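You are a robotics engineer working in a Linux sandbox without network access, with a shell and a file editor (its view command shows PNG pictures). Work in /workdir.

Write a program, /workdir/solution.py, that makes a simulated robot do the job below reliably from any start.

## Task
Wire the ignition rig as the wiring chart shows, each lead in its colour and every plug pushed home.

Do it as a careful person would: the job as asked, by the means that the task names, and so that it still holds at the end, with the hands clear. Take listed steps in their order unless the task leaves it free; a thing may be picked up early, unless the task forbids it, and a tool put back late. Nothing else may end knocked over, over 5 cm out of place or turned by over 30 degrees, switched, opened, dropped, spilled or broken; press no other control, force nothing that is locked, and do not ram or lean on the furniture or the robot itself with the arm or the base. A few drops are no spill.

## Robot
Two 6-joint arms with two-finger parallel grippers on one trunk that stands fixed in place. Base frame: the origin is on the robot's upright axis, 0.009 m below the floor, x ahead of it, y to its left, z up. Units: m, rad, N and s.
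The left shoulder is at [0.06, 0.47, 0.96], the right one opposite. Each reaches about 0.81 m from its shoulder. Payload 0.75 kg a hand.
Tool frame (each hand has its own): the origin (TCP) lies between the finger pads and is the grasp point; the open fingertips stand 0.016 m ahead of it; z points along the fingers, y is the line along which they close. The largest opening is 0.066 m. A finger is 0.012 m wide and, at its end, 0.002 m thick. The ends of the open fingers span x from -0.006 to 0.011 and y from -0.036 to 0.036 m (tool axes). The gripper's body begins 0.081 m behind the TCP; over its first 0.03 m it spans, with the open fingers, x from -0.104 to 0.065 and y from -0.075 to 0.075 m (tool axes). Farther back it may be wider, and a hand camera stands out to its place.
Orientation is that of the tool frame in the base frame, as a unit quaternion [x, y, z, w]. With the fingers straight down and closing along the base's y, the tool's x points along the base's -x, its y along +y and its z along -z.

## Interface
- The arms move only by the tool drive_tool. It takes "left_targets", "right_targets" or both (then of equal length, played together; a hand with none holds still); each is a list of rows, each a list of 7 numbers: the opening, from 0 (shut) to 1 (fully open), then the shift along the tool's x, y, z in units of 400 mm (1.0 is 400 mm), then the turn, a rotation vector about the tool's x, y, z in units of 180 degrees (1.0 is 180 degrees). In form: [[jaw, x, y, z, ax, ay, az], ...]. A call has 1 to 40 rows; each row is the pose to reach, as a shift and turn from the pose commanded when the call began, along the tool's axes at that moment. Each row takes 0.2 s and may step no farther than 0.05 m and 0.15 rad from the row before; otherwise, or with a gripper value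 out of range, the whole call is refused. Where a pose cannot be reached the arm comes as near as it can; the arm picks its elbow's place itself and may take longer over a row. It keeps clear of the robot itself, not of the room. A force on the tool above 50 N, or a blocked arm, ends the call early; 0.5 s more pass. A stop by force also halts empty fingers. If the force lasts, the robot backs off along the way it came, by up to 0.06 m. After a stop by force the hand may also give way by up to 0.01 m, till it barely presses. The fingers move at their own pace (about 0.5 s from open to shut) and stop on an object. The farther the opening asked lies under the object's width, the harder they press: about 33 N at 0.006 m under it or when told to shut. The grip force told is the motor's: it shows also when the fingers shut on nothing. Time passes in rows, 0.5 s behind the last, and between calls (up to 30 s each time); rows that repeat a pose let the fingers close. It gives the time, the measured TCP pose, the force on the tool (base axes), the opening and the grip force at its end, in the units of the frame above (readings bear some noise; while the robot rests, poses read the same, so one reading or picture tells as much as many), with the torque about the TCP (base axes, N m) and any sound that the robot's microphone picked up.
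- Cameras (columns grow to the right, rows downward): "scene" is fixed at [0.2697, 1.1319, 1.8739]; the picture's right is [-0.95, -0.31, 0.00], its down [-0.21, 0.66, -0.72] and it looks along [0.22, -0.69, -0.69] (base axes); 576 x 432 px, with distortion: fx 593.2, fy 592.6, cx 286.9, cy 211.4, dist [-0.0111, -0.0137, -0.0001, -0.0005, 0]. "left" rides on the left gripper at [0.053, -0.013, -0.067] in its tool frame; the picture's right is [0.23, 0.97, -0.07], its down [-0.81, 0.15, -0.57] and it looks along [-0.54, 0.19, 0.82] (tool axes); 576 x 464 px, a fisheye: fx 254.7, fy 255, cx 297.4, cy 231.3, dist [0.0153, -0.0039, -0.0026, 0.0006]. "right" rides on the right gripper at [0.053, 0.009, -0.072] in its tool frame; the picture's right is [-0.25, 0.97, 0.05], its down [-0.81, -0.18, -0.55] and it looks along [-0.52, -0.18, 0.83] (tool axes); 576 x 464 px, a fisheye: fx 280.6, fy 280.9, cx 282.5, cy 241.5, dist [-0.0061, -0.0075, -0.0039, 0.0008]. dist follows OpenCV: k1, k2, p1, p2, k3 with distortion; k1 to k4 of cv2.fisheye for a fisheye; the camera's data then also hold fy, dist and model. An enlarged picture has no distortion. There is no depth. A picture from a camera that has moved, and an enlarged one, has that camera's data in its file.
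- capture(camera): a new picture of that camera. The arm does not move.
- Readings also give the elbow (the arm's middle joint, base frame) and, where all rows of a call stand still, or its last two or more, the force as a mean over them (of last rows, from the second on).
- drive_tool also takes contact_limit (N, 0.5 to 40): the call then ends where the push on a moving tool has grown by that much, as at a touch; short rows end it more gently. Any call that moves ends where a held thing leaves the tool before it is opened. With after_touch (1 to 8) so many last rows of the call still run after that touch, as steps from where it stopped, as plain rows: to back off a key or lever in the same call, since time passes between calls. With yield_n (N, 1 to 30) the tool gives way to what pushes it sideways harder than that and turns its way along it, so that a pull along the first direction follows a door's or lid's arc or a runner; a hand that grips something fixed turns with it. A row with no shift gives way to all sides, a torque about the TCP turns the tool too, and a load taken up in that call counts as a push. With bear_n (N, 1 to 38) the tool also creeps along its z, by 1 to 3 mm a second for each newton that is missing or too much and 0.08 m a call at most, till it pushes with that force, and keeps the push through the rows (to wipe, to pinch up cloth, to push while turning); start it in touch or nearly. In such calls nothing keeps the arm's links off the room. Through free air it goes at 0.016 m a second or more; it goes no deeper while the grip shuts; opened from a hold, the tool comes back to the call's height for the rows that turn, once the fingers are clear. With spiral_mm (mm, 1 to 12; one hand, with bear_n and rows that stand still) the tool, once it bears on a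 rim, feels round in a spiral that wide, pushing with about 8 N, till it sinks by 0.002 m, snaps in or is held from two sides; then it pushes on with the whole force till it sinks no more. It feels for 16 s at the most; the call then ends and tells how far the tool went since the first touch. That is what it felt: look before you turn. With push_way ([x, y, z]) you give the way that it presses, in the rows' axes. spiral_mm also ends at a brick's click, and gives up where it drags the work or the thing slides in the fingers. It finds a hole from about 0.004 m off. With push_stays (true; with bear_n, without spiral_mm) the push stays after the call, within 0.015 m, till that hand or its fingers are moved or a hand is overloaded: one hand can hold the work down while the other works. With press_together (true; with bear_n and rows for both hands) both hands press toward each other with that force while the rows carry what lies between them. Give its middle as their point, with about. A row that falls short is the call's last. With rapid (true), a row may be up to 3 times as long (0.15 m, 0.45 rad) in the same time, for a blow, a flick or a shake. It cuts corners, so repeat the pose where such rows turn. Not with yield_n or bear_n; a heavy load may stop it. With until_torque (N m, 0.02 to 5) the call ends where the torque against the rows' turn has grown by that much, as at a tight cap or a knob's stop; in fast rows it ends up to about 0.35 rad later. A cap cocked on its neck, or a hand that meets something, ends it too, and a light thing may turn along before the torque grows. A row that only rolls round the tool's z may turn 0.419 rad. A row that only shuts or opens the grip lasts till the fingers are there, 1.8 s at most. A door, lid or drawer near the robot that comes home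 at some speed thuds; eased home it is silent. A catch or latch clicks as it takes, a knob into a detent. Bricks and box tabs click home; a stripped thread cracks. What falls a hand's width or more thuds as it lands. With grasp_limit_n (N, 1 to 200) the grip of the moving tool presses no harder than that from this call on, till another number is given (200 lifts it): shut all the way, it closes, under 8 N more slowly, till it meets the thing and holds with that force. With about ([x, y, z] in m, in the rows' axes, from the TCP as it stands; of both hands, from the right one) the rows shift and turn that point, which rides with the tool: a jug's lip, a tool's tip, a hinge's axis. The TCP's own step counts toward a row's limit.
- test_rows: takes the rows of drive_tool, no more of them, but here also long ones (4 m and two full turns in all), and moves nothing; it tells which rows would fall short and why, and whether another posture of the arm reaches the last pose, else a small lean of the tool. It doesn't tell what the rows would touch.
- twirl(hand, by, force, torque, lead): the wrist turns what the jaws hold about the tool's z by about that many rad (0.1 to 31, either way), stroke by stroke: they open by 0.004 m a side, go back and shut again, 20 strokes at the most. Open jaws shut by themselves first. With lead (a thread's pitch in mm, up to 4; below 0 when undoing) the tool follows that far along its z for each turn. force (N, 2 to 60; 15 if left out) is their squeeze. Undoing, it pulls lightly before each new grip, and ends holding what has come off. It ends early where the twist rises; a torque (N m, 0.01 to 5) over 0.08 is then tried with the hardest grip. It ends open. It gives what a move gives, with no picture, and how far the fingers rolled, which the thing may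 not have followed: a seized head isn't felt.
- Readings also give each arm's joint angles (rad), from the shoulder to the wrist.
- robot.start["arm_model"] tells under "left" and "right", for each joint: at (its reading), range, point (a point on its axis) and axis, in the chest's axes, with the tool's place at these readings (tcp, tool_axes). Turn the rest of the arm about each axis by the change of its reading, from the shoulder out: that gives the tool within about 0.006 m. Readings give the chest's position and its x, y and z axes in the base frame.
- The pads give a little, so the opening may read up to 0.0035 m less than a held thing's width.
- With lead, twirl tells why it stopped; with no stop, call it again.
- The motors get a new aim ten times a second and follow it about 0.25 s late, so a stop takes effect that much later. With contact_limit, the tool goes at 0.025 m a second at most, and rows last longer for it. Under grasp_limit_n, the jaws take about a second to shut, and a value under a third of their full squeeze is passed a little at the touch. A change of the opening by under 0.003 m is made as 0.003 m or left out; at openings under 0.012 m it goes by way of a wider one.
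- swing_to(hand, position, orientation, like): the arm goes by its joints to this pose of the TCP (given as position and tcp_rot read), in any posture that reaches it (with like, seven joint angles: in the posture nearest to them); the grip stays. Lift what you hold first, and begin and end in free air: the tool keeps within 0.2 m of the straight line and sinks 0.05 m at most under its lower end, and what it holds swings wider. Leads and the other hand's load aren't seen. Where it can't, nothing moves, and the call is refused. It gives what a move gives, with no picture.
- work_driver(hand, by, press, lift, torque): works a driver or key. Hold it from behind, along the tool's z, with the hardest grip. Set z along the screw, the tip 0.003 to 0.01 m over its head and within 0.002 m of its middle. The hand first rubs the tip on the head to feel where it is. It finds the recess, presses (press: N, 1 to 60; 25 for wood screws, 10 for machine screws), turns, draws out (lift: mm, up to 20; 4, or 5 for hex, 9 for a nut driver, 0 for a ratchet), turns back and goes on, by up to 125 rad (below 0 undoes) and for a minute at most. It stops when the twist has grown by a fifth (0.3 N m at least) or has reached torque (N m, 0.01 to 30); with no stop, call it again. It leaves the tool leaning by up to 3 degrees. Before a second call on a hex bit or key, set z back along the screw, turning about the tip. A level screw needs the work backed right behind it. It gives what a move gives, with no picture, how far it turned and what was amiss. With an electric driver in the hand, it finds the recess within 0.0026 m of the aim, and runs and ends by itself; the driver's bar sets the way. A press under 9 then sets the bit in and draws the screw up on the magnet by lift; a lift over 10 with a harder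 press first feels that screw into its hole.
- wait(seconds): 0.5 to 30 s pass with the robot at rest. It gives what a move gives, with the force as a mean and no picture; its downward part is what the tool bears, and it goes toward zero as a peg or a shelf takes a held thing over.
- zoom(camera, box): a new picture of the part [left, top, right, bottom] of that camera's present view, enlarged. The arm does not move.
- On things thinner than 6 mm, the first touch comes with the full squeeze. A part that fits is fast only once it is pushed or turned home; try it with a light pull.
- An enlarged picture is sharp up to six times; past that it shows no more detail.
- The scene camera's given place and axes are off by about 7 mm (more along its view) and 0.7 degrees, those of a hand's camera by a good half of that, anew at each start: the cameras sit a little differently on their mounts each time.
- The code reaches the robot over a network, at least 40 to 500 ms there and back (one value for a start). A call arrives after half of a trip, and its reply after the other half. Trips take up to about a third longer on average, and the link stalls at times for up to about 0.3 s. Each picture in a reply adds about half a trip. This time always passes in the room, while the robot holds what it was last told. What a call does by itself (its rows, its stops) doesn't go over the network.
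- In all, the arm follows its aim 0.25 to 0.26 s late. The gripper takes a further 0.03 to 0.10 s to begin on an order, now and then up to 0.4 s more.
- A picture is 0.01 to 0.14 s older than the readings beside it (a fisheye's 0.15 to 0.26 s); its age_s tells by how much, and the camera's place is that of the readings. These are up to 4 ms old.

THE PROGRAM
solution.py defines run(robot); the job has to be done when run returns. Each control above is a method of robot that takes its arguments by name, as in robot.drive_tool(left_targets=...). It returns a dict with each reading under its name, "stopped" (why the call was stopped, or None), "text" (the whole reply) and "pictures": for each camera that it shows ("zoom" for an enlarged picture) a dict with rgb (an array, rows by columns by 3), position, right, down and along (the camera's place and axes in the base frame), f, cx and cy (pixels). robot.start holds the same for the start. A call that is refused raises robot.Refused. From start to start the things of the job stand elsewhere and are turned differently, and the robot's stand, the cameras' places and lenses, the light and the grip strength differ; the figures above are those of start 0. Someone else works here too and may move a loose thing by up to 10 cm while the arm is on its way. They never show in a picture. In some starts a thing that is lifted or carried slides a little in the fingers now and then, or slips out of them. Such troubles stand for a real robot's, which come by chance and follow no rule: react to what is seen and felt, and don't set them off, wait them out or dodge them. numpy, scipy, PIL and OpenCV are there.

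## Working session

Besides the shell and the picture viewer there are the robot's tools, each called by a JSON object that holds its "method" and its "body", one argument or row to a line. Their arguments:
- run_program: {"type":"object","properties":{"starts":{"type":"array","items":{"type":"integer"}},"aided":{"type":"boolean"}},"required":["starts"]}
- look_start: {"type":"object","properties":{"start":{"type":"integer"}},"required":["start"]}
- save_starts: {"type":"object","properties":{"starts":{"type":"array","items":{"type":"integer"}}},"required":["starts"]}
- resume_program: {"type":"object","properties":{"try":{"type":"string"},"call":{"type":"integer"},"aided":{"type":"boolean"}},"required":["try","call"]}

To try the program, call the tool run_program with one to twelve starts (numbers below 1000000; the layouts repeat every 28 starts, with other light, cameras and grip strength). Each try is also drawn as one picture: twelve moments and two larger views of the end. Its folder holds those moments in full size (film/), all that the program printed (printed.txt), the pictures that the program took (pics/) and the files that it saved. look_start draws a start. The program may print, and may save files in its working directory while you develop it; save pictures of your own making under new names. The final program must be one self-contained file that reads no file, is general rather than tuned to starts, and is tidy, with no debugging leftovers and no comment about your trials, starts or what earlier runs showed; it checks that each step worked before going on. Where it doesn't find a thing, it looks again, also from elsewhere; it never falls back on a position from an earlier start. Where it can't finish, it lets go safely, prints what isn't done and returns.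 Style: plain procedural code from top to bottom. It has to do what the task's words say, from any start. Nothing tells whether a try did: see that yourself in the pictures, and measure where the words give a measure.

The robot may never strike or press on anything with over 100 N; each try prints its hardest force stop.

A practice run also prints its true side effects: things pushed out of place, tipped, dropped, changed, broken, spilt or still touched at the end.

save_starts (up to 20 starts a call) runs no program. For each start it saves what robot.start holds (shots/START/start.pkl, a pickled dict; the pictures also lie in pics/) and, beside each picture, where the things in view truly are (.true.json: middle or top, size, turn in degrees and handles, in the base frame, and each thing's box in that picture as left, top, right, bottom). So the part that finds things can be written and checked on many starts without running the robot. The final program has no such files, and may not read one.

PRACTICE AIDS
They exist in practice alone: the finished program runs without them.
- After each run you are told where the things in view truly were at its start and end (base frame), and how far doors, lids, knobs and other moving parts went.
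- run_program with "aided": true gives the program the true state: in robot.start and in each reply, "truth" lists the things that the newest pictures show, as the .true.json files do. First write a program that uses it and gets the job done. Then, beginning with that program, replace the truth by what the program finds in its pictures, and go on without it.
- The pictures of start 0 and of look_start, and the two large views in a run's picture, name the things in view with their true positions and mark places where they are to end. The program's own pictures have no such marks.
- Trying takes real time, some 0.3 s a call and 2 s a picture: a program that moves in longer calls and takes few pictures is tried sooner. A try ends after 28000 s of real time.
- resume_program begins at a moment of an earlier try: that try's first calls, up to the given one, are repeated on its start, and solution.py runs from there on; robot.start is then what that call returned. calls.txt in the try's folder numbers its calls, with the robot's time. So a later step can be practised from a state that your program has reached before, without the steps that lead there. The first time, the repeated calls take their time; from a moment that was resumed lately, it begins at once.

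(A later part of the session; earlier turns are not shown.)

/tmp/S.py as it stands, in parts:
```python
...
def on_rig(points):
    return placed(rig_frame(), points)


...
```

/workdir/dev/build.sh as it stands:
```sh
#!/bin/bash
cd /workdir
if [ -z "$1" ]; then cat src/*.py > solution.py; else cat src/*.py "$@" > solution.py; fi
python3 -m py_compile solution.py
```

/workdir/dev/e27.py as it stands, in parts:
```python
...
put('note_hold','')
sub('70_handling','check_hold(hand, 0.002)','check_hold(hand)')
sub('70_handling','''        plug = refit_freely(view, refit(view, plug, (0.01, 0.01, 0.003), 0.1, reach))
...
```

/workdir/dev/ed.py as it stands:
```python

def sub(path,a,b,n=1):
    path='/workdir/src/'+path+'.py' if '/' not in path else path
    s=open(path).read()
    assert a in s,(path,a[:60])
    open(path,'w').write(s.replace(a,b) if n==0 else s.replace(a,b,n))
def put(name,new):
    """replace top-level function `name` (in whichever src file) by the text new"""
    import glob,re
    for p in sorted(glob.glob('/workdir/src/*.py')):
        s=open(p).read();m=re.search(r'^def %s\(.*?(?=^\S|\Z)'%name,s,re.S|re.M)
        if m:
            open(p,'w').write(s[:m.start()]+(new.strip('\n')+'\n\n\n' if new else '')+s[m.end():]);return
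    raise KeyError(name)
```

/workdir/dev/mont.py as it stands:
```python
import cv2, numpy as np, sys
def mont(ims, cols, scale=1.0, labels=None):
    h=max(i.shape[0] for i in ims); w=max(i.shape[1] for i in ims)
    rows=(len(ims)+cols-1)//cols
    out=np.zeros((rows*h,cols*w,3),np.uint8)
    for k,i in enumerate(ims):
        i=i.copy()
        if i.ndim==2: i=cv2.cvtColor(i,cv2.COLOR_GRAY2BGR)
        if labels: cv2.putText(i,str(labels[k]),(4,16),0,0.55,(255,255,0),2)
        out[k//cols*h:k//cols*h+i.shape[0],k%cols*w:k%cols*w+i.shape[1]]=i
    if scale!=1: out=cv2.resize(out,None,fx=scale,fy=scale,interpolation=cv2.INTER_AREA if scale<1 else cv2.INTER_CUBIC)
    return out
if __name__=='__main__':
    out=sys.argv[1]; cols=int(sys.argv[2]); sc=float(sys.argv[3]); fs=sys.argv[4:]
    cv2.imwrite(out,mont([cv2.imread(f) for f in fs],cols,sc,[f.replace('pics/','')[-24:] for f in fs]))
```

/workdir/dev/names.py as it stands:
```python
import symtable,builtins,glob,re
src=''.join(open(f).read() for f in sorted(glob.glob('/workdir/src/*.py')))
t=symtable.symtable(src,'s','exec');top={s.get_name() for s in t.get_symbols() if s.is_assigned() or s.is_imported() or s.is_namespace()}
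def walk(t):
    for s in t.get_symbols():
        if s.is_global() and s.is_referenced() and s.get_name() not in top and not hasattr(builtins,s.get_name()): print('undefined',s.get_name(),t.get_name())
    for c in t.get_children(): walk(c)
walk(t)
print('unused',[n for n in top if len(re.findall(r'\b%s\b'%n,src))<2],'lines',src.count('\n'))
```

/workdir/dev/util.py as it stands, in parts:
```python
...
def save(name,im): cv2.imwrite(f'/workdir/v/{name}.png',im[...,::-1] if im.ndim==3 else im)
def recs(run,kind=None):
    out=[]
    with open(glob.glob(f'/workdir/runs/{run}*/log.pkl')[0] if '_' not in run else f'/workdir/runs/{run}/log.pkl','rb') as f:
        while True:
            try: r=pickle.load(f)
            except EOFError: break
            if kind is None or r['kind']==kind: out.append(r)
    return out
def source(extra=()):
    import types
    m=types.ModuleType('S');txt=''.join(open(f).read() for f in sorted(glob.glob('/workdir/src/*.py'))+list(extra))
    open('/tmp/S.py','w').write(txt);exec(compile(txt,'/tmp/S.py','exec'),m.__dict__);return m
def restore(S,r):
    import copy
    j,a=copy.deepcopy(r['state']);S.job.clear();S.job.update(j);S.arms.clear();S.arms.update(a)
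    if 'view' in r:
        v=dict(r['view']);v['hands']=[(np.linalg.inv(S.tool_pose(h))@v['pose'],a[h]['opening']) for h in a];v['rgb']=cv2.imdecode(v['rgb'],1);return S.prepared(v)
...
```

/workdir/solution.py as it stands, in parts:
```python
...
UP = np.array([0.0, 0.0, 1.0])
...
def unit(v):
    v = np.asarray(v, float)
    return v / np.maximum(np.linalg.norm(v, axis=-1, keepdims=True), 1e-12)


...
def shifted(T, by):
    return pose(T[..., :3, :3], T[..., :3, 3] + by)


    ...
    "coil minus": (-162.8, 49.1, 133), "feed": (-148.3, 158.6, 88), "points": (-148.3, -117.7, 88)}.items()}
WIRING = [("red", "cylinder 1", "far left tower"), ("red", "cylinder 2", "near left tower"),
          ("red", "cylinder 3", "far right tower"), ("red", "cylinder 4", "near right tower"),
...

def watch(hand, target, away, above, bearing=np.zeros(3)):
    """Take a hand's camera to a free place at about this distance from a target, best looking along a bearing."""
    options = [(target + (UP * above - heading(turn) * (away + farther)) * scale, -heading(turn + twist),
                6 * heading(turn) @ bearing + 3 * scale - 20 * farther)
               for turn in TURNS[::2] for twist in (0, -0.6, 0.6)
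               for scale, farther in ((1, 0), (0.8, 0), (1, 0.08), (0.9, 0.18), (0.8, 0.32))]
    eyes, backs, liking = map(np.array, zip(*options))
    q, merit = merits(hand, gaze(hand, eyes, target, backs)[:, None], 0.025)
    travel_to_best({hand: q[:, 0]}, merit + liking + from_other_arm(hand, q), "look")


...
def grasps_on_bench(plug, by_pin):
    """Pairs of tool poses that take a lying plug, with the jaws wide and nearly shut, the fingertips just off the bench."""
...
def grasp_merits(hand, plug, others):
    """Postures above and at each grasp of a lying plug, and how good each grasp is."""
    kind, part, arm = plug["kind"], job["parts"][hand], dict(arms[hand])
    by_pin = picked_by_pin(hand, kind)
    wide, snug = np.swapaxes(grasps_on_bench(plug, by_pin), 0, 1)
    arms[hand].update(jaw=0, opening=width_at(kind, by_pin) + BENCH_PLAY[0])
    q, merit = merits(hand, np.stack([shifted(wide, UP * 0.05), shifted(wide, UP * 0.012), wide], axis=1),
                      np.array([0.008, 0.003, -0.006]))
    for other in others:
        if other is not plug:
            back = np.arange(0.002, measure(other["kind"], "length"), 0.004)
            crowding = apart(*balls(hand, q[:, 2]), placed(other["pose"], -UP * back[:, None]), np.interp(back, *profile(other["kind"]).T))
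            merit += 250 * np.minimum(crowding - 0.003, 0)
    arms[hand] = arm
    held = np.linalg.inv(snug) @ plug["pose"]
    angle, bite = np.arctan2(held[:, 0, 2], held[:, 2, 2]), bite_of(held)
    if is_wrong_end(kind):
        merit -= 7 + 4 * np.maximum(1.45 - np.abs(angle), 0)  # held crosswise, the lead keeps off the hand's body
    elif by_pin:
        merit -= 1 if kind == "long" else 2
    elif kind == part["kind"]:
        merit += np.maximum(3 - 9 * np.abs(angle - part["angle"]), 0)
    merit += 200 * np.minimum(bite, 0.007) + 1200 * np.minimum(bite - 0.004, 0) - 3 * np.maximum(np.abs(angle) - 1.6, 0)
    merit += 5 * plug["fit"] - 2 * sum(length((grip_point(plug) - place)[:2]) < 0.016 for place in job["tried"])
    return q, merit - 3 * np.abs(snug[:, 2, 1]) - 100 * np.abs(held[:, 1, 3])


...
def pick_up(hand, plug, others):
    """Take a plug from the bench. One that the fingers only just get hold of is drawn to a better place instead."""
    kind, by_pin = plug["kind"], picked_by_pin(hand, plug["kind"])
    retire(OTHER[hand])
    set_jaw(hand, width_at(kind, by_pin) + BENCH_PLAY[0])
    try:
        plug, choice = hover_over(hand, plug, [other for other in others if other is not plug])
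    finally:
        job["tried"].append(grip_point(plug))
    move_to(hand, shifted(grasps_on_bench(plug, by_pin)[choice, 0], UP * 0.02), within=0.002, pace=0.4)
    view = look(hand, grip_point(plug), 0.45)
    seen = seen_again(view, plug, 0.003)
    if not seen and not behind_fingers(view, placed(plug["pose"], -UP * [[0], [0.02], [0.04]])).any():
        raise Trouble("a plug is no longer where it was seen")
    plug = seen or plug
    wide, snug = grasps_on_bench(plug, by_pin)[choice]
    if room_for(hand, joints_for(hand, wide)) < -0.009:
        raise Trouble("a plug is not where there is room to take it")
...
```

```bash
cd /workdir/dev; python3 - <<'E'
from ed import *
sub('70_handling','''def watch(''','''def raised(T, by):
    """A tool pose lifted as steeply as the plane of its pads allows."""
    across = T[..., :3, 1]
    return shifted(T, unit(UP - across * across[..., 2:]) * by)


def watch(''')
sub('70_handling','[shifted(wide, UP * 0.05), shifted(wide, UP * 0.012), wide]','[raised(wide, 0.05), raised(wide, 0.012), wide]')
sub('70_handling','shifted(grasps_on_bench(plug, by_pin)[choice, 0], UP * 0.02)','raised(grasps_on_bench(plug, by_pin)[choice, 0], 0.02)')
E
python3 t5.py 2 > /tmp/a & python3 t5.py 19 > /tmp/b; wait; cat /tmp/a /tmp/b | cut -c1-200; python3 names.py; ./build.sh; cd ..; wc -l solution.py; grep -n "open(\|pickle\|truth\|import \|print(" solution.py; awk 'length>132' solution.py | wc -l; grep -n "#" solution.py | grep -v "# -----" | cut -c1-170
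```

```text
START 2

 red: pick_up L[long 11](2); take_han R(10); bring_bo R(3); <-18>bring_on L(1); <-109>
 red: pick_up L[long 7](3); take_han R(7); bring_bo R(5); <41>bring_on L(2); <-30>
 blue: pick_up L[short 9](4); take_han R(4); bring_bo R(3); <-31>bring_on L(2); <-36>
 red: pick_up R[long 8](3); hand_ove L(8); take_han R(7); bring_bo R(7); <12>hand_ove R(10); bring_on R(1); <42>
 red: pick_up R[long 11](2); hand_ove L(10); take_han R(7); bring_bo R(4); <-35>hand_ove R(7); bring_on R(4); <-54>
 yellow: pick_up L[bullet 8](2); take_han R(8); bring_bo R(9); <72>bring_on L(1); <73>
 green: pick_up R[bullet 7](3); take_han L(8); bring_bo L(2); <15>bring_on R(2); <0>
MOVES [210] twist [ 35.  51.  72. 109.] cpu 60.062659977

START 19

 red: pick_up L[long 12](3); take_han R(9); bring_bo R(3); <2>bring_on L(0); <-19>
 red: pick_up L[long 12](3); take_han R(8); bring_bo R(5); <45>bring_on L(1); <25>
 blue: pick_up L[short 9](4); take_han R(5); bring_bo R(3); <-17>bring_on L(2); <-4>
 red: pick_up R[long 8](2); hand_ove L(8); take_han R(5); bring_bo R(3); <-45>hand_ove R(8); bring_on R(4); <11>
 red: pick_up R[long 11](2); hand_ove L(8); take_han R(8); bring_bo R(3); <37>hand_ove R(10); bring_on R(1); <20>
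 yellow: pick_up L[bullet 8](4); take_han R(9); bring_bo R(9); <81>bring_on L(1); <126>
 green: pick_up R[bullet 8](3); take_han L(8); bring_bo L(8); <-82>bring_on R(2); <-98>
MOVES [190] twist [ 31.  72.  93. 126.] cpu 58.477073712
unused ['run'] lines 2361
2361 solution.py
7:import cv2
8:import numpy as np
9:from scipy.spatial.transform import Rotation
1250:                print("Another way out is tried: %s." % trouble)
2335:    print("Setback: %s." % trouble)
2359:            print("Not done: the %s lead from the %s to the %s." % (colour, a, b))
3
17:job = {}   # what is known of the rig and of the work done so far
18:arms = {}  # for each hand: its joints, its last command, its calibration and what it holds
120:JOINTS = [0, 1, 3, 4, 5, 6]  # the readings' third joint is fixed
302:        if need > 1.4 or not arms[hand]["holds"]:  # what was learnt of a lead's pull holds only close by
355:    for _ in range(20):  # the box in the fisheye whose corners span the wanted square
445:# The rig's frame lies on the bench under the middle of the row of cylinders, with x away from the
446:# distributor and y toward cylinder 1. Its measures are those of a rig of size 1.
484:# Flat marks by which the rig is seen: name, middle, outline and how exact (m) each is.
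647:# A plug's frame has its origin at the tip of the pin and its z axis pointing out of the pin.
652:PADS = np.array([0.0025, 0, 0.004])  # the middle of the pads in the tool frame
653:# The faces of a fingertip, with y counted from its pad: outward direction and offset.
656:# Each colour's hue and how far that may be off, in degrees, and its least saturation.
679:    limb = (radius[:-1] - flare * (back[:-1] + eye[2])) / away  # a face is seen where cos(angle) > limb
926:# The rig's parts as upright blocks: middle x and y, half length and width, radius of the corners, top.
932:# Balls (x, y, z and radius) that fill a finger, with y counted from its pad, and the rest of the hand.
941:# A lead's length, how long it hangs, and the length over which it bends under its plug's weight.
1386:BENCH_PLAY = (0.012, 0.003)  # how much wider than a lying plug the jaws are, at first and at last
1526:        merit -= 7 + 4 * np.maximum(1.45 - np.abs(angle), 0)  # held crosswise, the lead keeps off the hand's body
1650:    if not seen and holds["by_pin"]:  # its lead may have swung it far round, which calls for a new plan
1854:STIFFNESS = np.array([100, 240, 235, 50, 100, 20])  # of the joints, N m / rad
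1855:ROOM_TO_PLUG = np.array([0.008, 0.002, -0.001, 0.002, 0.008])  # that the hand needs at each stage
1981:    for farther in (0, 0, 0.002, -0.002, 0.004, -0.004):  # the camera tells the distance least well
2092:GRIP_ANGLES = np.radians([43, 48, 58, 65, 72])  # between the fingers and the pin
2153:# Where the left hand looks for leads, in the rig's frame; the right hand's places mirror these.
2352:                if "pop" in job["heard"]:  # a plug has come out: see which before other leads are laid over it
```

```bash
cd /workdir; cat dev/charts.py | head -30; ls shots | wc -l; ls shots | tr '\n' ' '
```

```text
import pickle, numpy as np, cv2, os, sys
sys.path.insert(0,'dev')
from mont import mont
ims=[];ls=[]
for s in sorted(map(int,os.listdir('shots'))):
    d=pickle.load(open(f'shots/{s}/start.pkl','rb'))
    p=d['pictures']['scene']
    # top-down ortho at z=0.85
    X,Y=np.meshgrid(np.linspace(1.15,0.1,420),np.linspace(0.65,-0.65,520),indexing='ij')
    P=np.stack([X,Y,np.full_like(X,0.75)],-1)-p['position']
    x=P@p['right']/(P@p['along']);y=P@p['down']/(P@p['along'])
    im=cv2.remap(p['rgb'][...,::-1].copy(),(x*p['f']+p['cx']).astype('f4'),(y*p['fy']+p['cy']).astype('f4'),cv2.INTER_CUBIC)
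    ims.append(im);ls.append(s)
    print(s,p['position'],p['f'],d['left_position'],d['right_position'])
for k in range(3):
    cv2.imwrite(f'v/t{k}.png',mont(ims[k*12:k*12+12],4,0.9,ls[k*12:k*12+12]))
36
0 1 10 11 12 13 14 15 16 17 18 19 2 20 21 22 23 24 25 26 27 28 29 3 30 31 4 5 56 57 6 7 8 84 85 9 
```

```bash
cd /workdir/dev; cat > t48.py <<'E'
from util import *
S=source();ims=[]
for d in sorted(glob.glob('/workdir/runs/026_*')+glob.glob('/workdir/runs/030_*')):
    run=d.split('/')[-1];best=(-1,None)
    V=[r for r in recs(run,'view') if r['n']>10 and r['spread']>=.5]
    restore(S,V[-1]);Z,Y=np.meshgrid(np.linspace(.30,0,270),np.linspace(.42,.08,270),indexing='ij')
    P=S.on_rig(np.stack([.13+.25*Z,Y,Z],-1))
    for r in V:
        v=r['view'];L=(P[::15,::15]-v['pose'][:3,3])@v['pose'][:3,:3]
        if (L[...,2]<.02).any(): continue
        uv=L[...,:2]/L[...,2:]*v['f']+v['centre'];ins=((uv>0)&(uv<2*np.array(v['centre']))).all(-1)
        if ins.mean()<.3: continue
        im=cv2.imdecode(v['rgb'],1);c=cv2.remap(im,*uv.astype('f4').transpose(2,0,1),cv2.INTER_LINEAR).astype(float)
        sc=((c.min(-1)>110)&(np.ptp(c,axis=-1)<45)).mean()
        if sc>best[0]: best=(sc,v,im)
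    if best[1] is None: continue
    _,v,im=best;L=(P-v['pose'][:3,3])@v['pose'][:3,:3];uv=L[...,:2]/L[...,2:]*v['f']+v['centre']
    c=cv2.remap(im,*uv.astype('f4').transpose(2,0,1),cv2.INTER_AREA);cv2.putText(c,run[9:],(3,18),0,.6,(255,0,255),2,cv2.LINE_AA);ims.append(c)
while len(ims)%6: ims.append(ims[0]*0)
save('views',np.vstack([np.hstack(ims[i:i+6]) for i in range(0,len(ims),6)]))
E
python3 t48.py
```

```text
(no output)
```

View /workdir/v/views.png

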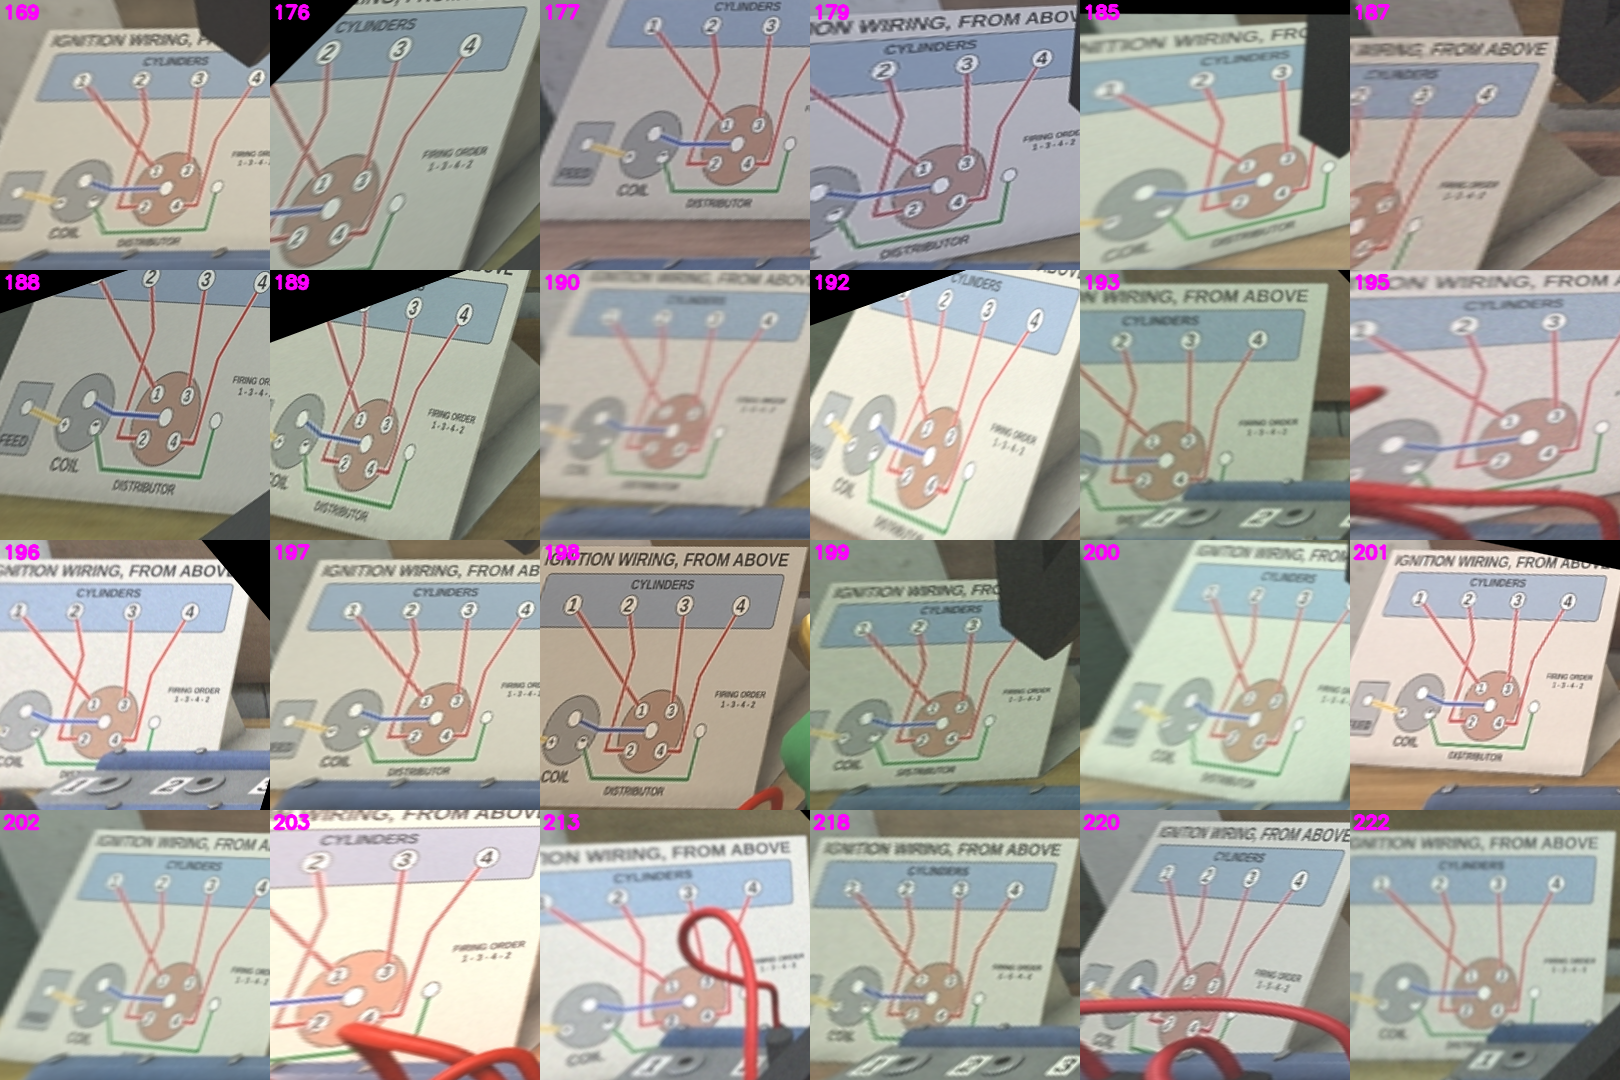

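```bash
cd /workdir/dev; python3 - <<'E'
from ed import *
sub('40_rig','WIRING = [',"# What the chart shows: each lead's colour and its two sockets.\nWIRING = [")
E
./build.sh; rm -rf src_031; cp -r ../src src_031; cd ..; cp solution.py dev/solution_031.py; tail -5 solution.py
```

```text
    for colour, a, b in WIRING:
        if not is_wired(a, b):
            print("Not done: the %s lead from the %s to the %s." % (colour, a, b))
```

{"method": "run_program", "body": {
  "starts": [1016,1018,1019,1020,1021,1023,1026,1027,1029,1031,1033,1035]
}}

```text
start 1016: the program ran to its end; ended at 1925 s after 839 calls; force stops 0; side effects: none; picture: runs/031_start1016/film.png
truly, at the start (base frame, m): red plug lead middle [0.664, 0.306, 0.738]; short black plug middle [0.651, 0.221, 0.74], turned -9.0 degrees; long black plug middle [0.664, 0.185, 0.742], turned 4.0 degrees; red plug lead middle [0.603, 0.331, 0.738]; short black plug middle [0.508, 0.281, 0.739], turned 125.0 degrees; long black plug middle [0.541, 0.232, 0.742], turned 66.0 degrees; red plug lead middle [0.44, -0.471, 0.738]; short black plug middle [0.364, -0.395, 0.739], turned 44.0 degrees; long black plug middle [0.415, -0.358, 0.742], turned -63.0 degrees; red plug lead middle [0.484, -0.459, 0.738]; short black plug middle [0.488, -0.352, 0.74], turned -3.0 degrees; long black plug middle [0.537, -0.361, 0.742], turned -32.0 degrees; blue coil lead middle [0.305, -0.025, 0.736]; short black plug middle [0.287, 0.119, 0.739], turned 99.0 degrees; short black plug middle [0.31, -0.17, 0.739], turned 87.0 degrees; yellow wire middle [0.369, 0.218, 0.735]
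truly, at the end (base frame, m): red plug lead middle [0.514, 0.001, 0.949]; short black plug middle [0.446, -0.066, 0.869], turned -128.0 degrees; long black plug middle [0.591, 0.065, 0.838], turned -63.0 degrees; red plug lead middle [0.502, -0.035, 0.951]; short black plug middle [0.403, -0.059, 0.869], turned -50.0 degrees; long black plug middle [0.578, -0.02, 0.838], turned -152.0 degrees; red plug lead middle [0.507, -0.06, 0.9]; short black plug middle [0.439, -0.108, 0.869], turned 77.0 degrees; long black plug middle [0.564, -0.104, 0.838], turned 2.0 degrees; red plug lead middle [0.494, -0.114, 0.916]; short black plug middle [0.396, -0.101, 0.869], turned 70.0 degrees; long black plug middle [0.551, -0.189, 0.838], turned 15.0 degrees; blue coil lead middle [0.439, -0.028, 0.954]; short black plug middle [0.451, 0.028, 0.879], turned -47.0 degrees; short black plug middle [0.421, -0.084, 0.876], turned -109.0 degrees; yellow wire middle [0.474, 0.077, 0.911]

start 1018: the program ran to its end; ended at 2099 s after 930 calls; force stops 0; side effects: none; picture: runs/031_start1018/film.png
truly, at the start (base frame, m): red plug lead middle [0.639, 0.303, 0.748]; short black plug middle [0.611, 0.198, 0.752], turned 119.0 degrees; long black plug middle [0.662, 0.189, 0.755], turned 41.0 degrees; red plug lead middle [0.427, 0.306, 0.748]; short black plug middle [0.425, 0.188, 0.752], turned -10.0 degrees; long black plug middle [0.519, 0.237, 0.755], turned 174.0 degrees; red plug lead middle [0.426, -0.471, 0.754]; short black plug middle [0.38, -0.371, 0.753], turned 12.0 degrees; long black plug middle [0.434, -0.357, 0.756], turned -10.0 degrees; red plug lead middle [0.466, -0.51, 0.753]; short black plug middle [0.495, -0.425, 0.754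], turned -135.0 degrees; long black plug middle [0.526, -0.413, 0.755], turned 157.0 degrees; blue coil lead middle [0.273, 0.028, 0.748]; short black plug middle [0.307, 0.17, 0.752], turned 124.0 degrees; short black plug middle [0.262, -0.116, 0.752], turned 171.0 degrees; yellow wire middle [0.335, 0.268, 0.747]
truly, at the end (base frame, m): red plug lead middle [0.487, -0.009, 0.963]; short black plug middle [0.421, -0.085, 0.891], turned 15.0 degrees; long black plug middle [0.575, 0.058, 0.857], turned 122.0 degrees; red plug lead middle [0.471, -0.045, 0.959]; short black plug middle [0.376, -0.079, 0.891], turned 30.0 degrees; long black plug middle [0.562, -0.033, 0.858], turned 103.0 degrees; red plug lead middle [0.484, -0.081, 0.949]; short black plug middle [0.415, -0.131, 0.891], turned 142.0 degrees; long black plug middle [0.55, -0.124, 0.858], turned 45.0 degrees; red plug lead middle [0.459, -0.151, 0.963]; short black plug middle [0.369, -0.125, 0.893], turned -148.0 degrees; long black plug middle [0.537, -0.215, 0.857], turned -3.0 degrees; blue coil lead middle [0.413, -0.047, 0.977]; short black plug middle [0.425, 0.015, 0.903], turned -81.0 degrees; short black plug middle [0.395, -0.105, 0.898], turned -85.0 degrees; yellow wire middle [0.447, 0.063, 0.927]
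Setback: the right hand does not see the plug that it is to take.

start 1019: the program ran to its end; ended at 2197 s after 930 calls; force stops 0; side effects: none; picture: runs/031_start1019/film.png
truly, at the start (base frame, m): red plug lead middle [0.501, 0.287, 0.749]; short black plug middle [0.446, 0.182, 0.752], turned 40.0 degrees; long black plug middle [0.563, 0.181, 0.755], turned 80.0 degrees; red plug lead middle [0.273, 0.243, 0.751]; short black plug middle [0.355, 0.173, 0.753], turned 40.0 degrees; long black plug middle [0.382, 0.212, 0.755], turned 62.0 degrees; red plug lead middle [0.436, -0.451, 0.749]; short black plug middle [0.406, -0.33, 0.752], turned 145.0 degrees; long black plug middle [0.546, -0.383, 0.755], turned 20.0 degrees; red plug lead middle [0.668, -0.397, 0.749]; short black plug middle [0.598, -0.311, 0.752], turned 134.0 degrees; long black plug middle [0.665, -0.282, 0.755], turned 73.0 degrees; blue coil lead middle [0.26, -0.114, 0.749]; short black plug middle [0.199, 0.014, 0.752], turned 2.0 degrees; short black plug middle [0.337, -0.236, 0.752], turned -140.0 degrees; yellow wire middle [0.233, 0.203, 0.748]
truly, at the end (base frame, m): red plug lead middle [0.445, -0.054, 0.952]; short black plug middle [0.375, -0.115, 0.882], turned 71.0 degrees; long black plug middle [0.526, -0.021, 0.85], turned 114.0 degrees; red plug lead middle [0.448, -0.018, 0.957]; short black plug middle [0.417, -0.107, 0.882], turned -9.0 degrees; long black plug middle [0.511, 0.063, 0.85], turned 97.0 degrees; red plug lead middle [0.493, -0.136, 0.968]; short black plug middle [0.424, -0.15, 0.882], turned 93.0 degrees; long black plug middle [0.541, -0.105, 0.85], turned 139.0 degrees; red plug lead middle [0.469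, -0.193, 0.96]; short black plug middle [0.382, -0.157, 0.882], turned 24.0 degrees; long black plug middle [0.556, -0.19, 0.85], turned 119.0 degrees; blue coil lead middle [0.4, -0.076, 0.967]; short black plug middle [0.391, -0.018, 0.893], turned -58.0 degrees; short black plug middle [0.4, -0.133, 0.889], turned -101.0 degrees; yellow wire middle [0.354, 0.04, 0.937]

start 1020: the simulator could not run this start; take another

start 1021: the program ran to its end; ended at 9976 s after 3959 calls; force stops 1, the hardest at 50 N; side effects: none; picture: runs/031_start1021/film.png
truly, at the start (base frame, m): red plug lead middle [0.597, 0.32, 0.739]; short black plug middle [0.563, 0.215, 0.742], turned 60.0 degrees; long black plug middle [0.648, 0.214, 0.745], turned 98.0 degrees; red plug lead middle [0.5, 0.297, 0.739]; short black plug middle [0.452, 0.2, 0.742], turned 160.0 degrees; long black plug middle [0.529, 0.184, 0.745], turned 127.0 degrees; red plug lead middle [0.395, -0.392, 0.739]; short black plug middle [0.392, -0.283, 0.742], turned -162.0 degrees; long black plug middle [0.442, -0.294, 0.745], turned 160.0 degrees; red plug lead middle [0.621, -0.338, 0.739]; short black plug middle [0.644, -0.216, 0.742], turned 137.0 degrees; long black plug middle [0.746, -0.324, 0.745], turned -48.0 degrees; blue coil lead middle [0.331, 0.026, 0.739]; short black plug middle [0.296, 0.162, 0.742], turned 21.0 degrees; short black plug middle [0.318, -0.113, 0.742], turned 166.0 degrees; yellow wire middle [0.464, 0.307, 0.74]
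truly, at the end (base frame, m): red plug lead middle [0.498, 0.005, 0.935]; short black plug middle [0.453, -0.074, 0.865], turned -87.0 degrees; long black plug middle [0.58, 0.061, 0.836], turned 157.0 degrees; red plug lead middle [0.483, -0.012, 0.923]; short black plug middle [0.413, -0.071, 0.866], turned -119.0 degrees; long black plug middle [0.574, -0.02, 0.835], turned 118.0 degrees; red plug lead middle [0.526, -0.154, 0.902]; short black plug middle [0.45, -0.114, 0.866], turned 61.0 degrees; long black plug middle [0.568, -0.101, 0.835], turned 136.0 degrees; red plug lead middle [0.505, -0.108, 0.907]; short black plug middle [0.41, -0.111, 0.865], turned 97.0 degrees; long black plug middle [0.562, -0.182, 0.835], turned 15.0 degrees; blue coil lead middle [0.441, -0.037, 0.948]; short black plug middle [0.451, 0.015, 0.874], turned -7.0 degrees; short black plug middle [0.431, -0.092, 0.871], turned -172.0 degrees; yellow wire middle [0.396, 0.062, 0.789]
Setback: the right hand does not see the plug that it is to take.
Setback: the hanging plug is not seen.
Setback: the right hand does not see the plug that it is to take.
Setback: the right hand does not see the plug that it is to take.
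Setback: the right hand does not see the plug that it is to take.
Setback: the right hand does not see the plug that it is to take.
Setback: the arm was stopped in row 6 (right hand): the force on the tool passed its limit at 50 N (the readings are from after the stop); the commanded pose is now the measured one.
Setback: no yellow lead was found.
Setback: no yellow lead was found.
Setback: no yellow lead was found.
Setback: no yellow lead was found.
Setback: no yellow lead was found.
Setback: no yellow lead was found.
Setback: no yellow lead was found.
Setback: no yellow lead was found.
Setback: no yellow lead was found.
Setback: no yellow lead was found.
Setback: no yellow lead was found.
Setback: no yellow lead was found.
Setback: a plug is no longer where it was seen.
Setback: no yellow lead was found.
Setback: no yellow lead was found.
Setback: no yellow lead was found.
Setback: no yellow lead was found.
Setback: no yellow lead was found.
Setback: no yellow lead was found.
Setback: no yellow lead was found.
Setback: no yellow lead was found.
Setback: no yellow lead was found.
Setback: no yellow lead was found.
Setback: no yellow lead was found.
Setback: no yellow lead was found.
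Setback: no yellow lead was found.
Setback: no yellow lead was found.
Setback: no yellow lead was found.
Setback: a plug is no longer where it was seen.
Setback: no yellow lead was found.
Setback: no yellow lead was found.
Setback: a plug is no longer where it was seen.
Setback: no yellow lead was found.
Setback: no yellow lead was found.
Setback: no yellow lead was found.
Setback: no yellow lead was found.
Setback: no yellow lead was found.
Setback: no yellow lead was found.
Setback: no yellow lead was found.
Setback: no yellow lead was found.
Not done: the red lead from the cylinder 1 to the far left tower.
Not done: the yellow lead from the feed to the coil plus.

start 1023: the program ran to its end; ended at 1947 s after 796 calls; force stops 0; side effects: none; picture: runs/031_start1023/film.png
truly, at the start (base frame, m): red plug lead middle [0.537, 0.418, 0.743]; short black plug middle [0.567, 0.316, 0.745], turned -12.0 degrees; long black plug middle [0.598, 0.323, 0.747], turned 40.0 degrees; red plug lead middle [0.526, 0.354, 0.748]; short black plug middle [0.439, 0.302, 0.745], turned -62.0 degrees; long black plug middle [0.469, 0.261, 0.751], turned -43.0 degrees; red plug lead middle [0.528, -0.394, 0.741]; short black plug middle [0.472, -0.302, 0.744], turned 78.0 degrees; long black plug middle [0.519, -0.279, 0.747], turned 127.0 degrees; red plug lead middle [0.6, -0.345, 0.743]; short black plug middle [0.601, -0.241, 0.744], turned 167.0 degrees; long black plug middle [0.664, -0.243, 0.747], turned 156.0 degrees; blue coil lead middle [0.301, -0.066, 0.741]; short black plug middle [0.321, 0.079, 0.744], turned -17.0 degrees; short black plug middle [0.303, -0.21, 0.744], turned -152.0 degrees; yellow wire middle [0.237, 0.28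, 0.739]
truly, at the end (base frame, m): red plug lead middle [0.479, 0.033, 0.954]; short black plug middle [0.408, -0.028, 0.88], turned -93.0 degrees; long black plug middle [0.573, 0.061, 0.847], turned 112.0 degrees; red plug lead middle [0.507, 0.067, 0.941]; short black plug middle [0.453, -0.023, 0.88], turned 98.0 degrees; long black plug middle [0.562, 0.15, 0.847], turned -173.0 degrees; red plug lead middle [0.527, -0.065, 0.965]; short black plug middle [0.458, -0.068, 0.88], turned 33.0 degrees; long black plug middle [0.583, -0.028, 0.848], turned 134.0 degrees; red plug lead middle [0.519, -0.059, 0.934]; short black plug middle [0.413, -0.073, 0.88], turned 114.0 degrees; long black plug middle [0.594, -0.118, 0.847], turned 23.0 degrees; blue coil lead middle [0.436, 0.013, 0.967]; short black plug middle [0.431, 0.073, 0.892], turned -2.0 degrees; short black plug middle [0.433, -0.048, 0.888], turned -142.0 degrees; yellow wire middle [0.413, 0.133, 0.933]

start 1026: the program ran to its end; ended at 2125 s after 854 calls; force stops 0; side effects: none; picture: runs/031_start1026/film.png
truly, at the start (base frame, m): red plug lead middle [0.54, 0.458, 0.749]; short black plug middle [0.513, 0.357, 0.753], turned 136.0 degrees; long black plug middle [0.555, 0.342, 0.756], turned 35.0 degrees; red plug lead middle [0.361, 0.4, 0.749]; short black plug middle [0.423, 0.312, 0.753], turned 144.0 degrees; long black plug middle [0.462, 0.344, 0.756], turned 169.0 degrees; red plug lead middle [0.457, -0.375, 0.749]; short black plug middle [0.454, -0.262, 0.753], turned 104.0 degrees; long black plug middle [0.519, -0.277, 0.756], turned 123.0 degrees; red plug lead middle [0.652, -0.311, 0.749]; short black plug middle [0.58, -0.23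, 0.753], turned 90.0 degrees; long black plug middle [0.623, -0.199, 0.756], turned 168.0 degrees; blue coil lead middle [0.318, 0.034, 0.749]; short black plug middle [0.248, 0.156, 0.753], turned 44.0 degrees; short black plug middle [0.348, -0.109, 0.753], turned 175.0 degrees; yellow wire middle [0.225, 0.377, 0.748]
truly, at the end (base frame, m): red plug lead middle [0.471, 0.109, 0.966]; short black plug middle [0.398, 0.044, 0.894], turned -94.0 degrees; long black plug middle [0.57, 0.135, 0.861], turned 98.0 degrees; red plug lead middle [0.487, 0.148, 0.966]; short black plug middle [0.445, 0.049, 0.894], turned -89.0 degrees; long black plug middle [0.56, 0.227, 0.86], turned 105.0 degrees; red plug lead middle [0.52, 0.011, 0.98]; short black plug middle [0.449, 0.003, 0.894], turned 63.0 degrees; long black plug middle [0.58, 0.042, 0.861], turned 106.0 degrees; red plug lead middle [0.496, -0.049, 0.962]; short black plug middle [0.404, -0.003, 0.894], turned 68.0 degrees; long black plug middle [0.59, -0.05, 0.859], turned 82.0 degrees; blue coil lead middle [0.427, 0.087, 0.979]; short black plug middle [0.423, 0.148, 0.905], turned -27.0 degrees; short black plug middle [0.424, 0.023, 0.9], turned -142.0 degrees; yellow wire middle [0.431, 0.184, 0.889]

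start 1027: the program ran to its end; ended at 2036 s after 843 calls; force stops 0; side effects: none; picture: runs/031_start1027/film.png
truly, at the start (base frame, m): red plug lead middle [0.544, 0.505, 0.743]; short black plug middle [0.526, 0.398, 0.746], turned 124.0 degrees; long black plug middle [0.578, 0.395, 0.749], turned 50.0 degrees; red plug lead middle [0.399, 0.563, 0.743]; short black plug middle [0.412, 0.455, 0.746], turned 130.0 degrees; long black plug middle [0.488, 0.48, 0.749], turned 145.0 degrees; red plug lead middle [0.523, -0.337, 0.743]; short black plug middle [0.442, -0.252, 0.746], turned 150.0 degrees; long black plug middle [0.552, -0.214, 0.749], turned 35.0 degrees; red plug lead middle [0.707, -0.238, 0.743]; short black plug middle [0.628, -0.165, 0.746], turned 98.0 degrees; long black plug middle [0.667, -0.13, 0.749], turned 169.0 degrees; blue coil lead middle [0.308, 0.114, 0.742]; short black plug middle [0.288, 0.259, 0.746], turned 17.0 degrees; short black plug middle [0.327, -0.03, 0.746], turned -170.0 degrees; yellow wire middle [0.289, 0.407, 0.741]
truly, at the end (base frame, m): red plug lead middle [0.478, 0.174, 0.957]; short black plug middle [0.425, 0.086, 0.882], turned 43.0 degrees; long black plug middle [0.545, 0.253, 0.849], turned 106.0 degrees; red plug lead middle [0.456, 0.14, 0.957]; short black plug middle [0.381, 0.084, 0.882], turned -90.0 degrees; long black plug middle [0.55, 0.163, 0.849], turned 98.0 degrees; red plug lead middle [0.498, 0.046, 0.968]; short black plug middle [0.428, 0.041, 0.882], turned 73.0 degrees; long black plug middle [0.555, 0.073, 0.849], turned 106.0 degrees; red plug lead middle [0.471, -0.012, 0.939]; short black plug middle [0.383, 0.039, 0.882], turned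 77.0 degrees; long black plug middle [0.56, -0.017, 0.849], turned 70.0 degrees; blue coil lead middle [0.411, 0.123, 0.967]; short black plug middle [0.41, 0.183, 0.892], turned -21.0 degrees; short black plug middle [0.404, 0.062, 0.888], turned -128.0 degrees; yellow wire middle [0.347, 0.245, 0.9]

start 1029: the program ran to its end; ended at 2372 s after 1077 calls; force stops 0; side effects: none; picture: runs/031_start1029/film.png
truly, at the start (base frame, m): red plug lead middle [0.603, 0.293, 0.742]; short black plug middle [0.527, 0.213, 0.745], turned 38.0 degrees; long black plug middle [0.585, 0.182, 0.747], turned 43.0 degrees; red plug lead middle [0.458, 0.362, 0.742]; short black plug middle [0.435, 0.254, 0.745], turned 61.0 degrees; long black plug middle [0.512, 0.259, 0.747], turned 91.0 degrees; red plug lead middle [0.275, -0.396, 0.742]; short black plug middle [0.332, -0.309, 0.745], turned 2.0 degrees; long black plug middle [0.374, -0.338, 0.747], turned 118.0 degrees; red plug lead middle [0.478, -0.386, 0.742]; short black plug middle [0.434, -0.289, 0.745], turned 78.0 degrees; long black plug middle [0.484, -0.272, 0.747], turned 138.0 degrees; blue coil lead middle [0.239, -0.034, 0.742]; short black plug middle [0.288, 0.102, 0.745], turned 17.0 degrees; short black plug middle [0.192, -0.17, 0.745], turned 138.0 degrees; yellow wire middle [0.324, 0.234, 0.74]
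truly, at the end (base frame, m): red plug lead middle [0.458, 0.018, 0.944]; short black plug middle [0.397, -0.046, 0.873], turned -35.0 degrees; long black plug middle [0.538, 0.084, 0.842], turned 119.0 degrees; red plug lead middle [0.432, -0.005, 0.945]; short black plug middle [0.355, -0.04, 0.873], turned -29.0 degrees; long black plug middle [0.526, 0.001, 0.842], turned 102.0 degrees; red plug lead middle [0.439, -0.113, 0.951]; short black plug middle [0.349, -0.081, 0.873], turned 172.0 degrees; long black plug middle [0.501, -0.166, 0.843], turned 159.0 degrees; red plug lead middle [0.451, -0.115, 0.885]; short black plug middle [0.39, -0.088, 0.873], turned 102.0 degrees; long black plug middle [0.514, -0.083, 0.841], turned 57.0 degrees; blue coil lead middle [0.39, -0.009, 0.957]; short black plug middle [0.401, 0.046, 0.882], turned -16.0 degrees; short black plug middle [0.373, -0.064, 0.878], turned -161.0 degrees; yellow wire middle [0.423, 0.097, 0.914]
Setback: the right hand does not see the plug that it is to take.
Setback: the right hand does not see the plug that it is to take.
Setback: the right hand does not see the plug that it is to take.
Setback: the right hand does not see the plug that it is to take.
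Setback: the right hand does not see the plug that it is to take.
Setback: the right hand does not see the plug that it is to take.
Setback: the right hand does not see the plug that it is to take.
Setback: a plug has left the left hand.

start 1031: the program ran to its end; ended at 1782 s after 791 calls; force stops 0; side effects: none; picture: runs/031_start1031/film.png
truly, at the start (base frame, m): red plug lead middle [0.671, 0.365, 0.744]; short black plug middle [0.594, 0.282, 0.747], turned 30.0 degrees; long black plug middle [0.66, 0.248, 0.75], turned 51.0 degrees; red plug lead middle [0.561, 0.381, 0.744]; short black plug middle [0.447, 0.357, 0.747], turned -18.0 degrees; long black plug middle [0.499, 0.275, 0.75], turned 114.0 degrees; red plug lead middle [0.393, -0.402, 0.744]; short black plug middle [0.389, -0.295, 0.747], turned 41.0 degrees; long black plug middle [0.414, -0.293, 0.75], turned 133.0 degrees; red plug lead middle [0.597, -0.375, 0.744]; short black plug middle [0.549, -0.271, 0.747], turned 171.0 degrees; long black plug middle [0.648, -0.262, 0.75], turned 12.0 degrees; blue coil lead middle [0.314, 0.094, 0.744]; short black plug middle [0.312, 0.236, 0.748], turned -7.0 degrees; short black plug middle [0.301, -0.048, 0.748], turned 179.0 degrees; yellow wire middle [0.398, 0.362, 0.745]
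truly, at the end (base frame, m): red plug lead middle [0.521, 0.033, 0.955]; short black plug middle [0.427, -0.016, 0.887], turned 88.0 degrees; long black plug middle [0.59, 0.12, 0.853], turned 168.0 degrees; red plug lead middle [0.494, -0.007, 0.956]; short black plug middle [0.382, -0.007, 0.887], turned 78.0 degrees; long black plug middle [0.572, 0.029, 0.854], turned 175.0 degrees; red plug lead middle [0.486, -0.103, 0.946]; short black plug middle [0.419, -0.061, 0.887], turned 101.0 degrees; long black plug middle [0.554, -0.062, 0.853], turned 127.0 degrees; red plug lead middle [0.473, -0.085, 0.954]; short black plug middle [0.373, -0.052, 0.888], turned 70.0 degrees; long black plug middle [0.536, -0.153, 0.853], turned 35.0 degrees; blue coil lead middle [0.424, 0.024, 0.973]; short black plug middle [0.437, 0.085, 0.898], turned -17.0 degrees; short black plug middle [0.4, -0.034, 0.894], turned -179.0 degrees; yellow wire middle [0.469, 0.134, 0.915]

start 1033: the program ran to its end; ended at 1873 s after 867 calls; force stops 0; side effects: none; picture: runs/031_start1033/film.png
truly, at the start (base frame, m): red plug lead middle [0.641, 0.327, 0.742]; short black plug middle [0.57, 0.244, 0.745], turned 57.0 degrees; long black plug middle [0.638, 0.21, 0.747], turned 90.0 degrees; red plug lead middle [0.437, 0.346, 0.742]; short black plug middle [0.398, 0.236, 0.745], turned 36.0 degrees; long black plug middle [0.517, 0.253, 0.747], turned 109.0 degrees; red plug lead middle [0.493, -0.402, 0.742]; short black plug middle [0.453, -0.303, 0.745], turned 104.0 degrees; long black plug middle [0.506, -0.291, 0.748], turned 100.0 degrees; red plug lead middle [0.555, -0.368, 0.747]; short black plug middle [0.613, -0.28, 0.746],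 turned 164.0 degrees; long black plug middle [0.65, -0.31, 0.748], turned 136.0 degrees; blue coil lead middle [0.289, -0.071, 0.742]; short black plug middle [0.294, 0.073, 0.745], turned -20.0 degrees; short black plug middle [0.29, -0.214, 0.745], turned -164.0 degrees; yellow wire middle [0.322, 0.22, 0.742]
truly, at the end (base frame, m): red plug lead middle [0.537, 0.016, 0.946]; short black plug middle [0.458, -0.042, 0.87], turned -60.0 degrees; long black plug middle [0.586, 0.096, 0.839], turned -152.0 degrees; red plug lead middle [0.491, -0.001, 0.946]; short black plug middle [0.417, -0.04, 0.87], turned -47.0 degrees; long black plug middle [0.58, 0.013, 0.839], turned 111.0 degrees; red plug lead middle [0.522, -0.091, 0.956]; short black plug middle [0.455, -0.084, 0.87], turned 57.0 degrees; long black plug middle [0.575, -0.069, 0.839], turned 136.0 degrees; red plug lead middle [0.515, -0.079, 0.918]; short black plug middle [0.414, -0.081, 0.869], turned 109.0 degrees; long black plug middle [0.569, -0.151, 0.839], turned 14.0 degrees; blue coil lead middle [0.451, -0.007, 0.954]; short black plug middle [0.455, 0.048, 0.88], turned -8.0 degrees; short black plug middle [0.436, -0.062, 0.876], turned -141.0 degrees; yellow wire middle [0.479, 0.091, 0.904]

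start 1035: the program ran to its end; ended at 2078 s after 954 calls; force stops 0; side effects: none; picture: runs/031_start1035/film.png
truly, at the start (base frame, m): red plug lead middle [0.692, 0.298, 0.735]; short black plug middle [0.625, 0.216, 0.738], turned 94.0 degrees; long black plug middle [0.669, 0.188, 0.741], turned 28.0 degrees; red plug lead middle [0.648, 0.35, 0.738]; short black plug middle [0.545, 0.323, 0.738], turned 122.0 degrees; long black plug middle [0.577, 0.256, 0.741], turned 151.0 degrees; red plug lead middle [0.43, -0.447, 0.735]; short black plug middle [0.397, -0.355, 0.738], turned 10.0 degrees; long black plug middle [0.428, -0.33, 0.741], turned 26.0 degrees; red plug lead middle [0.515, -0.38, 0.735]; short black plug middle [0.582, -0.294, 0.738], turned 82.0 degrees; long black plug middle [0.636, -0.373, 0.741], turned 43.0 degrees; blue coil lead middle [0.326, 0.029, 0.735]; short black plug middle [0.365, 0.152, 0.739], turned -39.0 degrees; short black plug middle [0.272, -0.093, 0.739], turned 162.0 degrees; yellow wire middle [0.422, 0.326, 0.734]
truly, at the end (base frame, m): red plug lead middle [0.546, 0.006, 0.923]; short black plug middle [0.476, -0.063, 0.862], turned 103.0 degrees; long black plug middle [0.621, 0.054, 0.832], turned 179.0 degrees; red plug lead middle [0.507, -0.025, 0.926]; short black plug middle [0.436, -0.054, 0.862], turned -86.0 degrees; long black plug middle [0.604, -0.026, 0.832], turned 124.0 degrees; red plug lead middle [0.532, -0.064, 0.925]; short black plug middle [0.467, -0.103, 0.862], turned 149.0 degrees; long black plug middle [0.586, -0.106, 0.832], turned 9.0 degrees; red plug lead middle [0.518, -0.107, 0.919]; short black plug middle [0.427, -0.094, 0.862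], turned 109.0 degrees; long black plug middle [0.569, -0.186, 0.832], turned 30.0 degrees; blue coil lead middle [0.495, -0.03, 0.929]; short black plug middle [0.486, 0.026, 0.871], turned -127.0 degrees; short black plug middle [0.451, -0.079, 0.868], turned -81.0 degrees; yellow wire middle [0.459, 0.07, 0.847]
Setback: the plug does not go home in the coil plus.
```

```bash
cd /workdir; ls; ls runs | grep 031; cmp solution.py dev/solution_031.py && echo same; wc -l solution.py src/*
```

```text
__pycache__
dev
pics
runs
shots
solution.py
src
start0
v
031_start1016
031_start1018
031_start1019
031_start1020
031_start1021
031_start1023
031_start1026
031_start1027
031_start1029
031_start1031
031_start1033
031_start1035
same
  2362 solution.py
   116 src/10_head.py
   222 src/20_arm.py
   105 src/30_pictures.py
   203 src/40_rig.py
   278 src/50_plugs.py
   376 src/55_room.py
    84 src/60_setup.py
   468 src/70_handling.py
   238 src/80_plugging.py
    61 src/85_plan.py
   211 src/90_main.py
  4724 total
```

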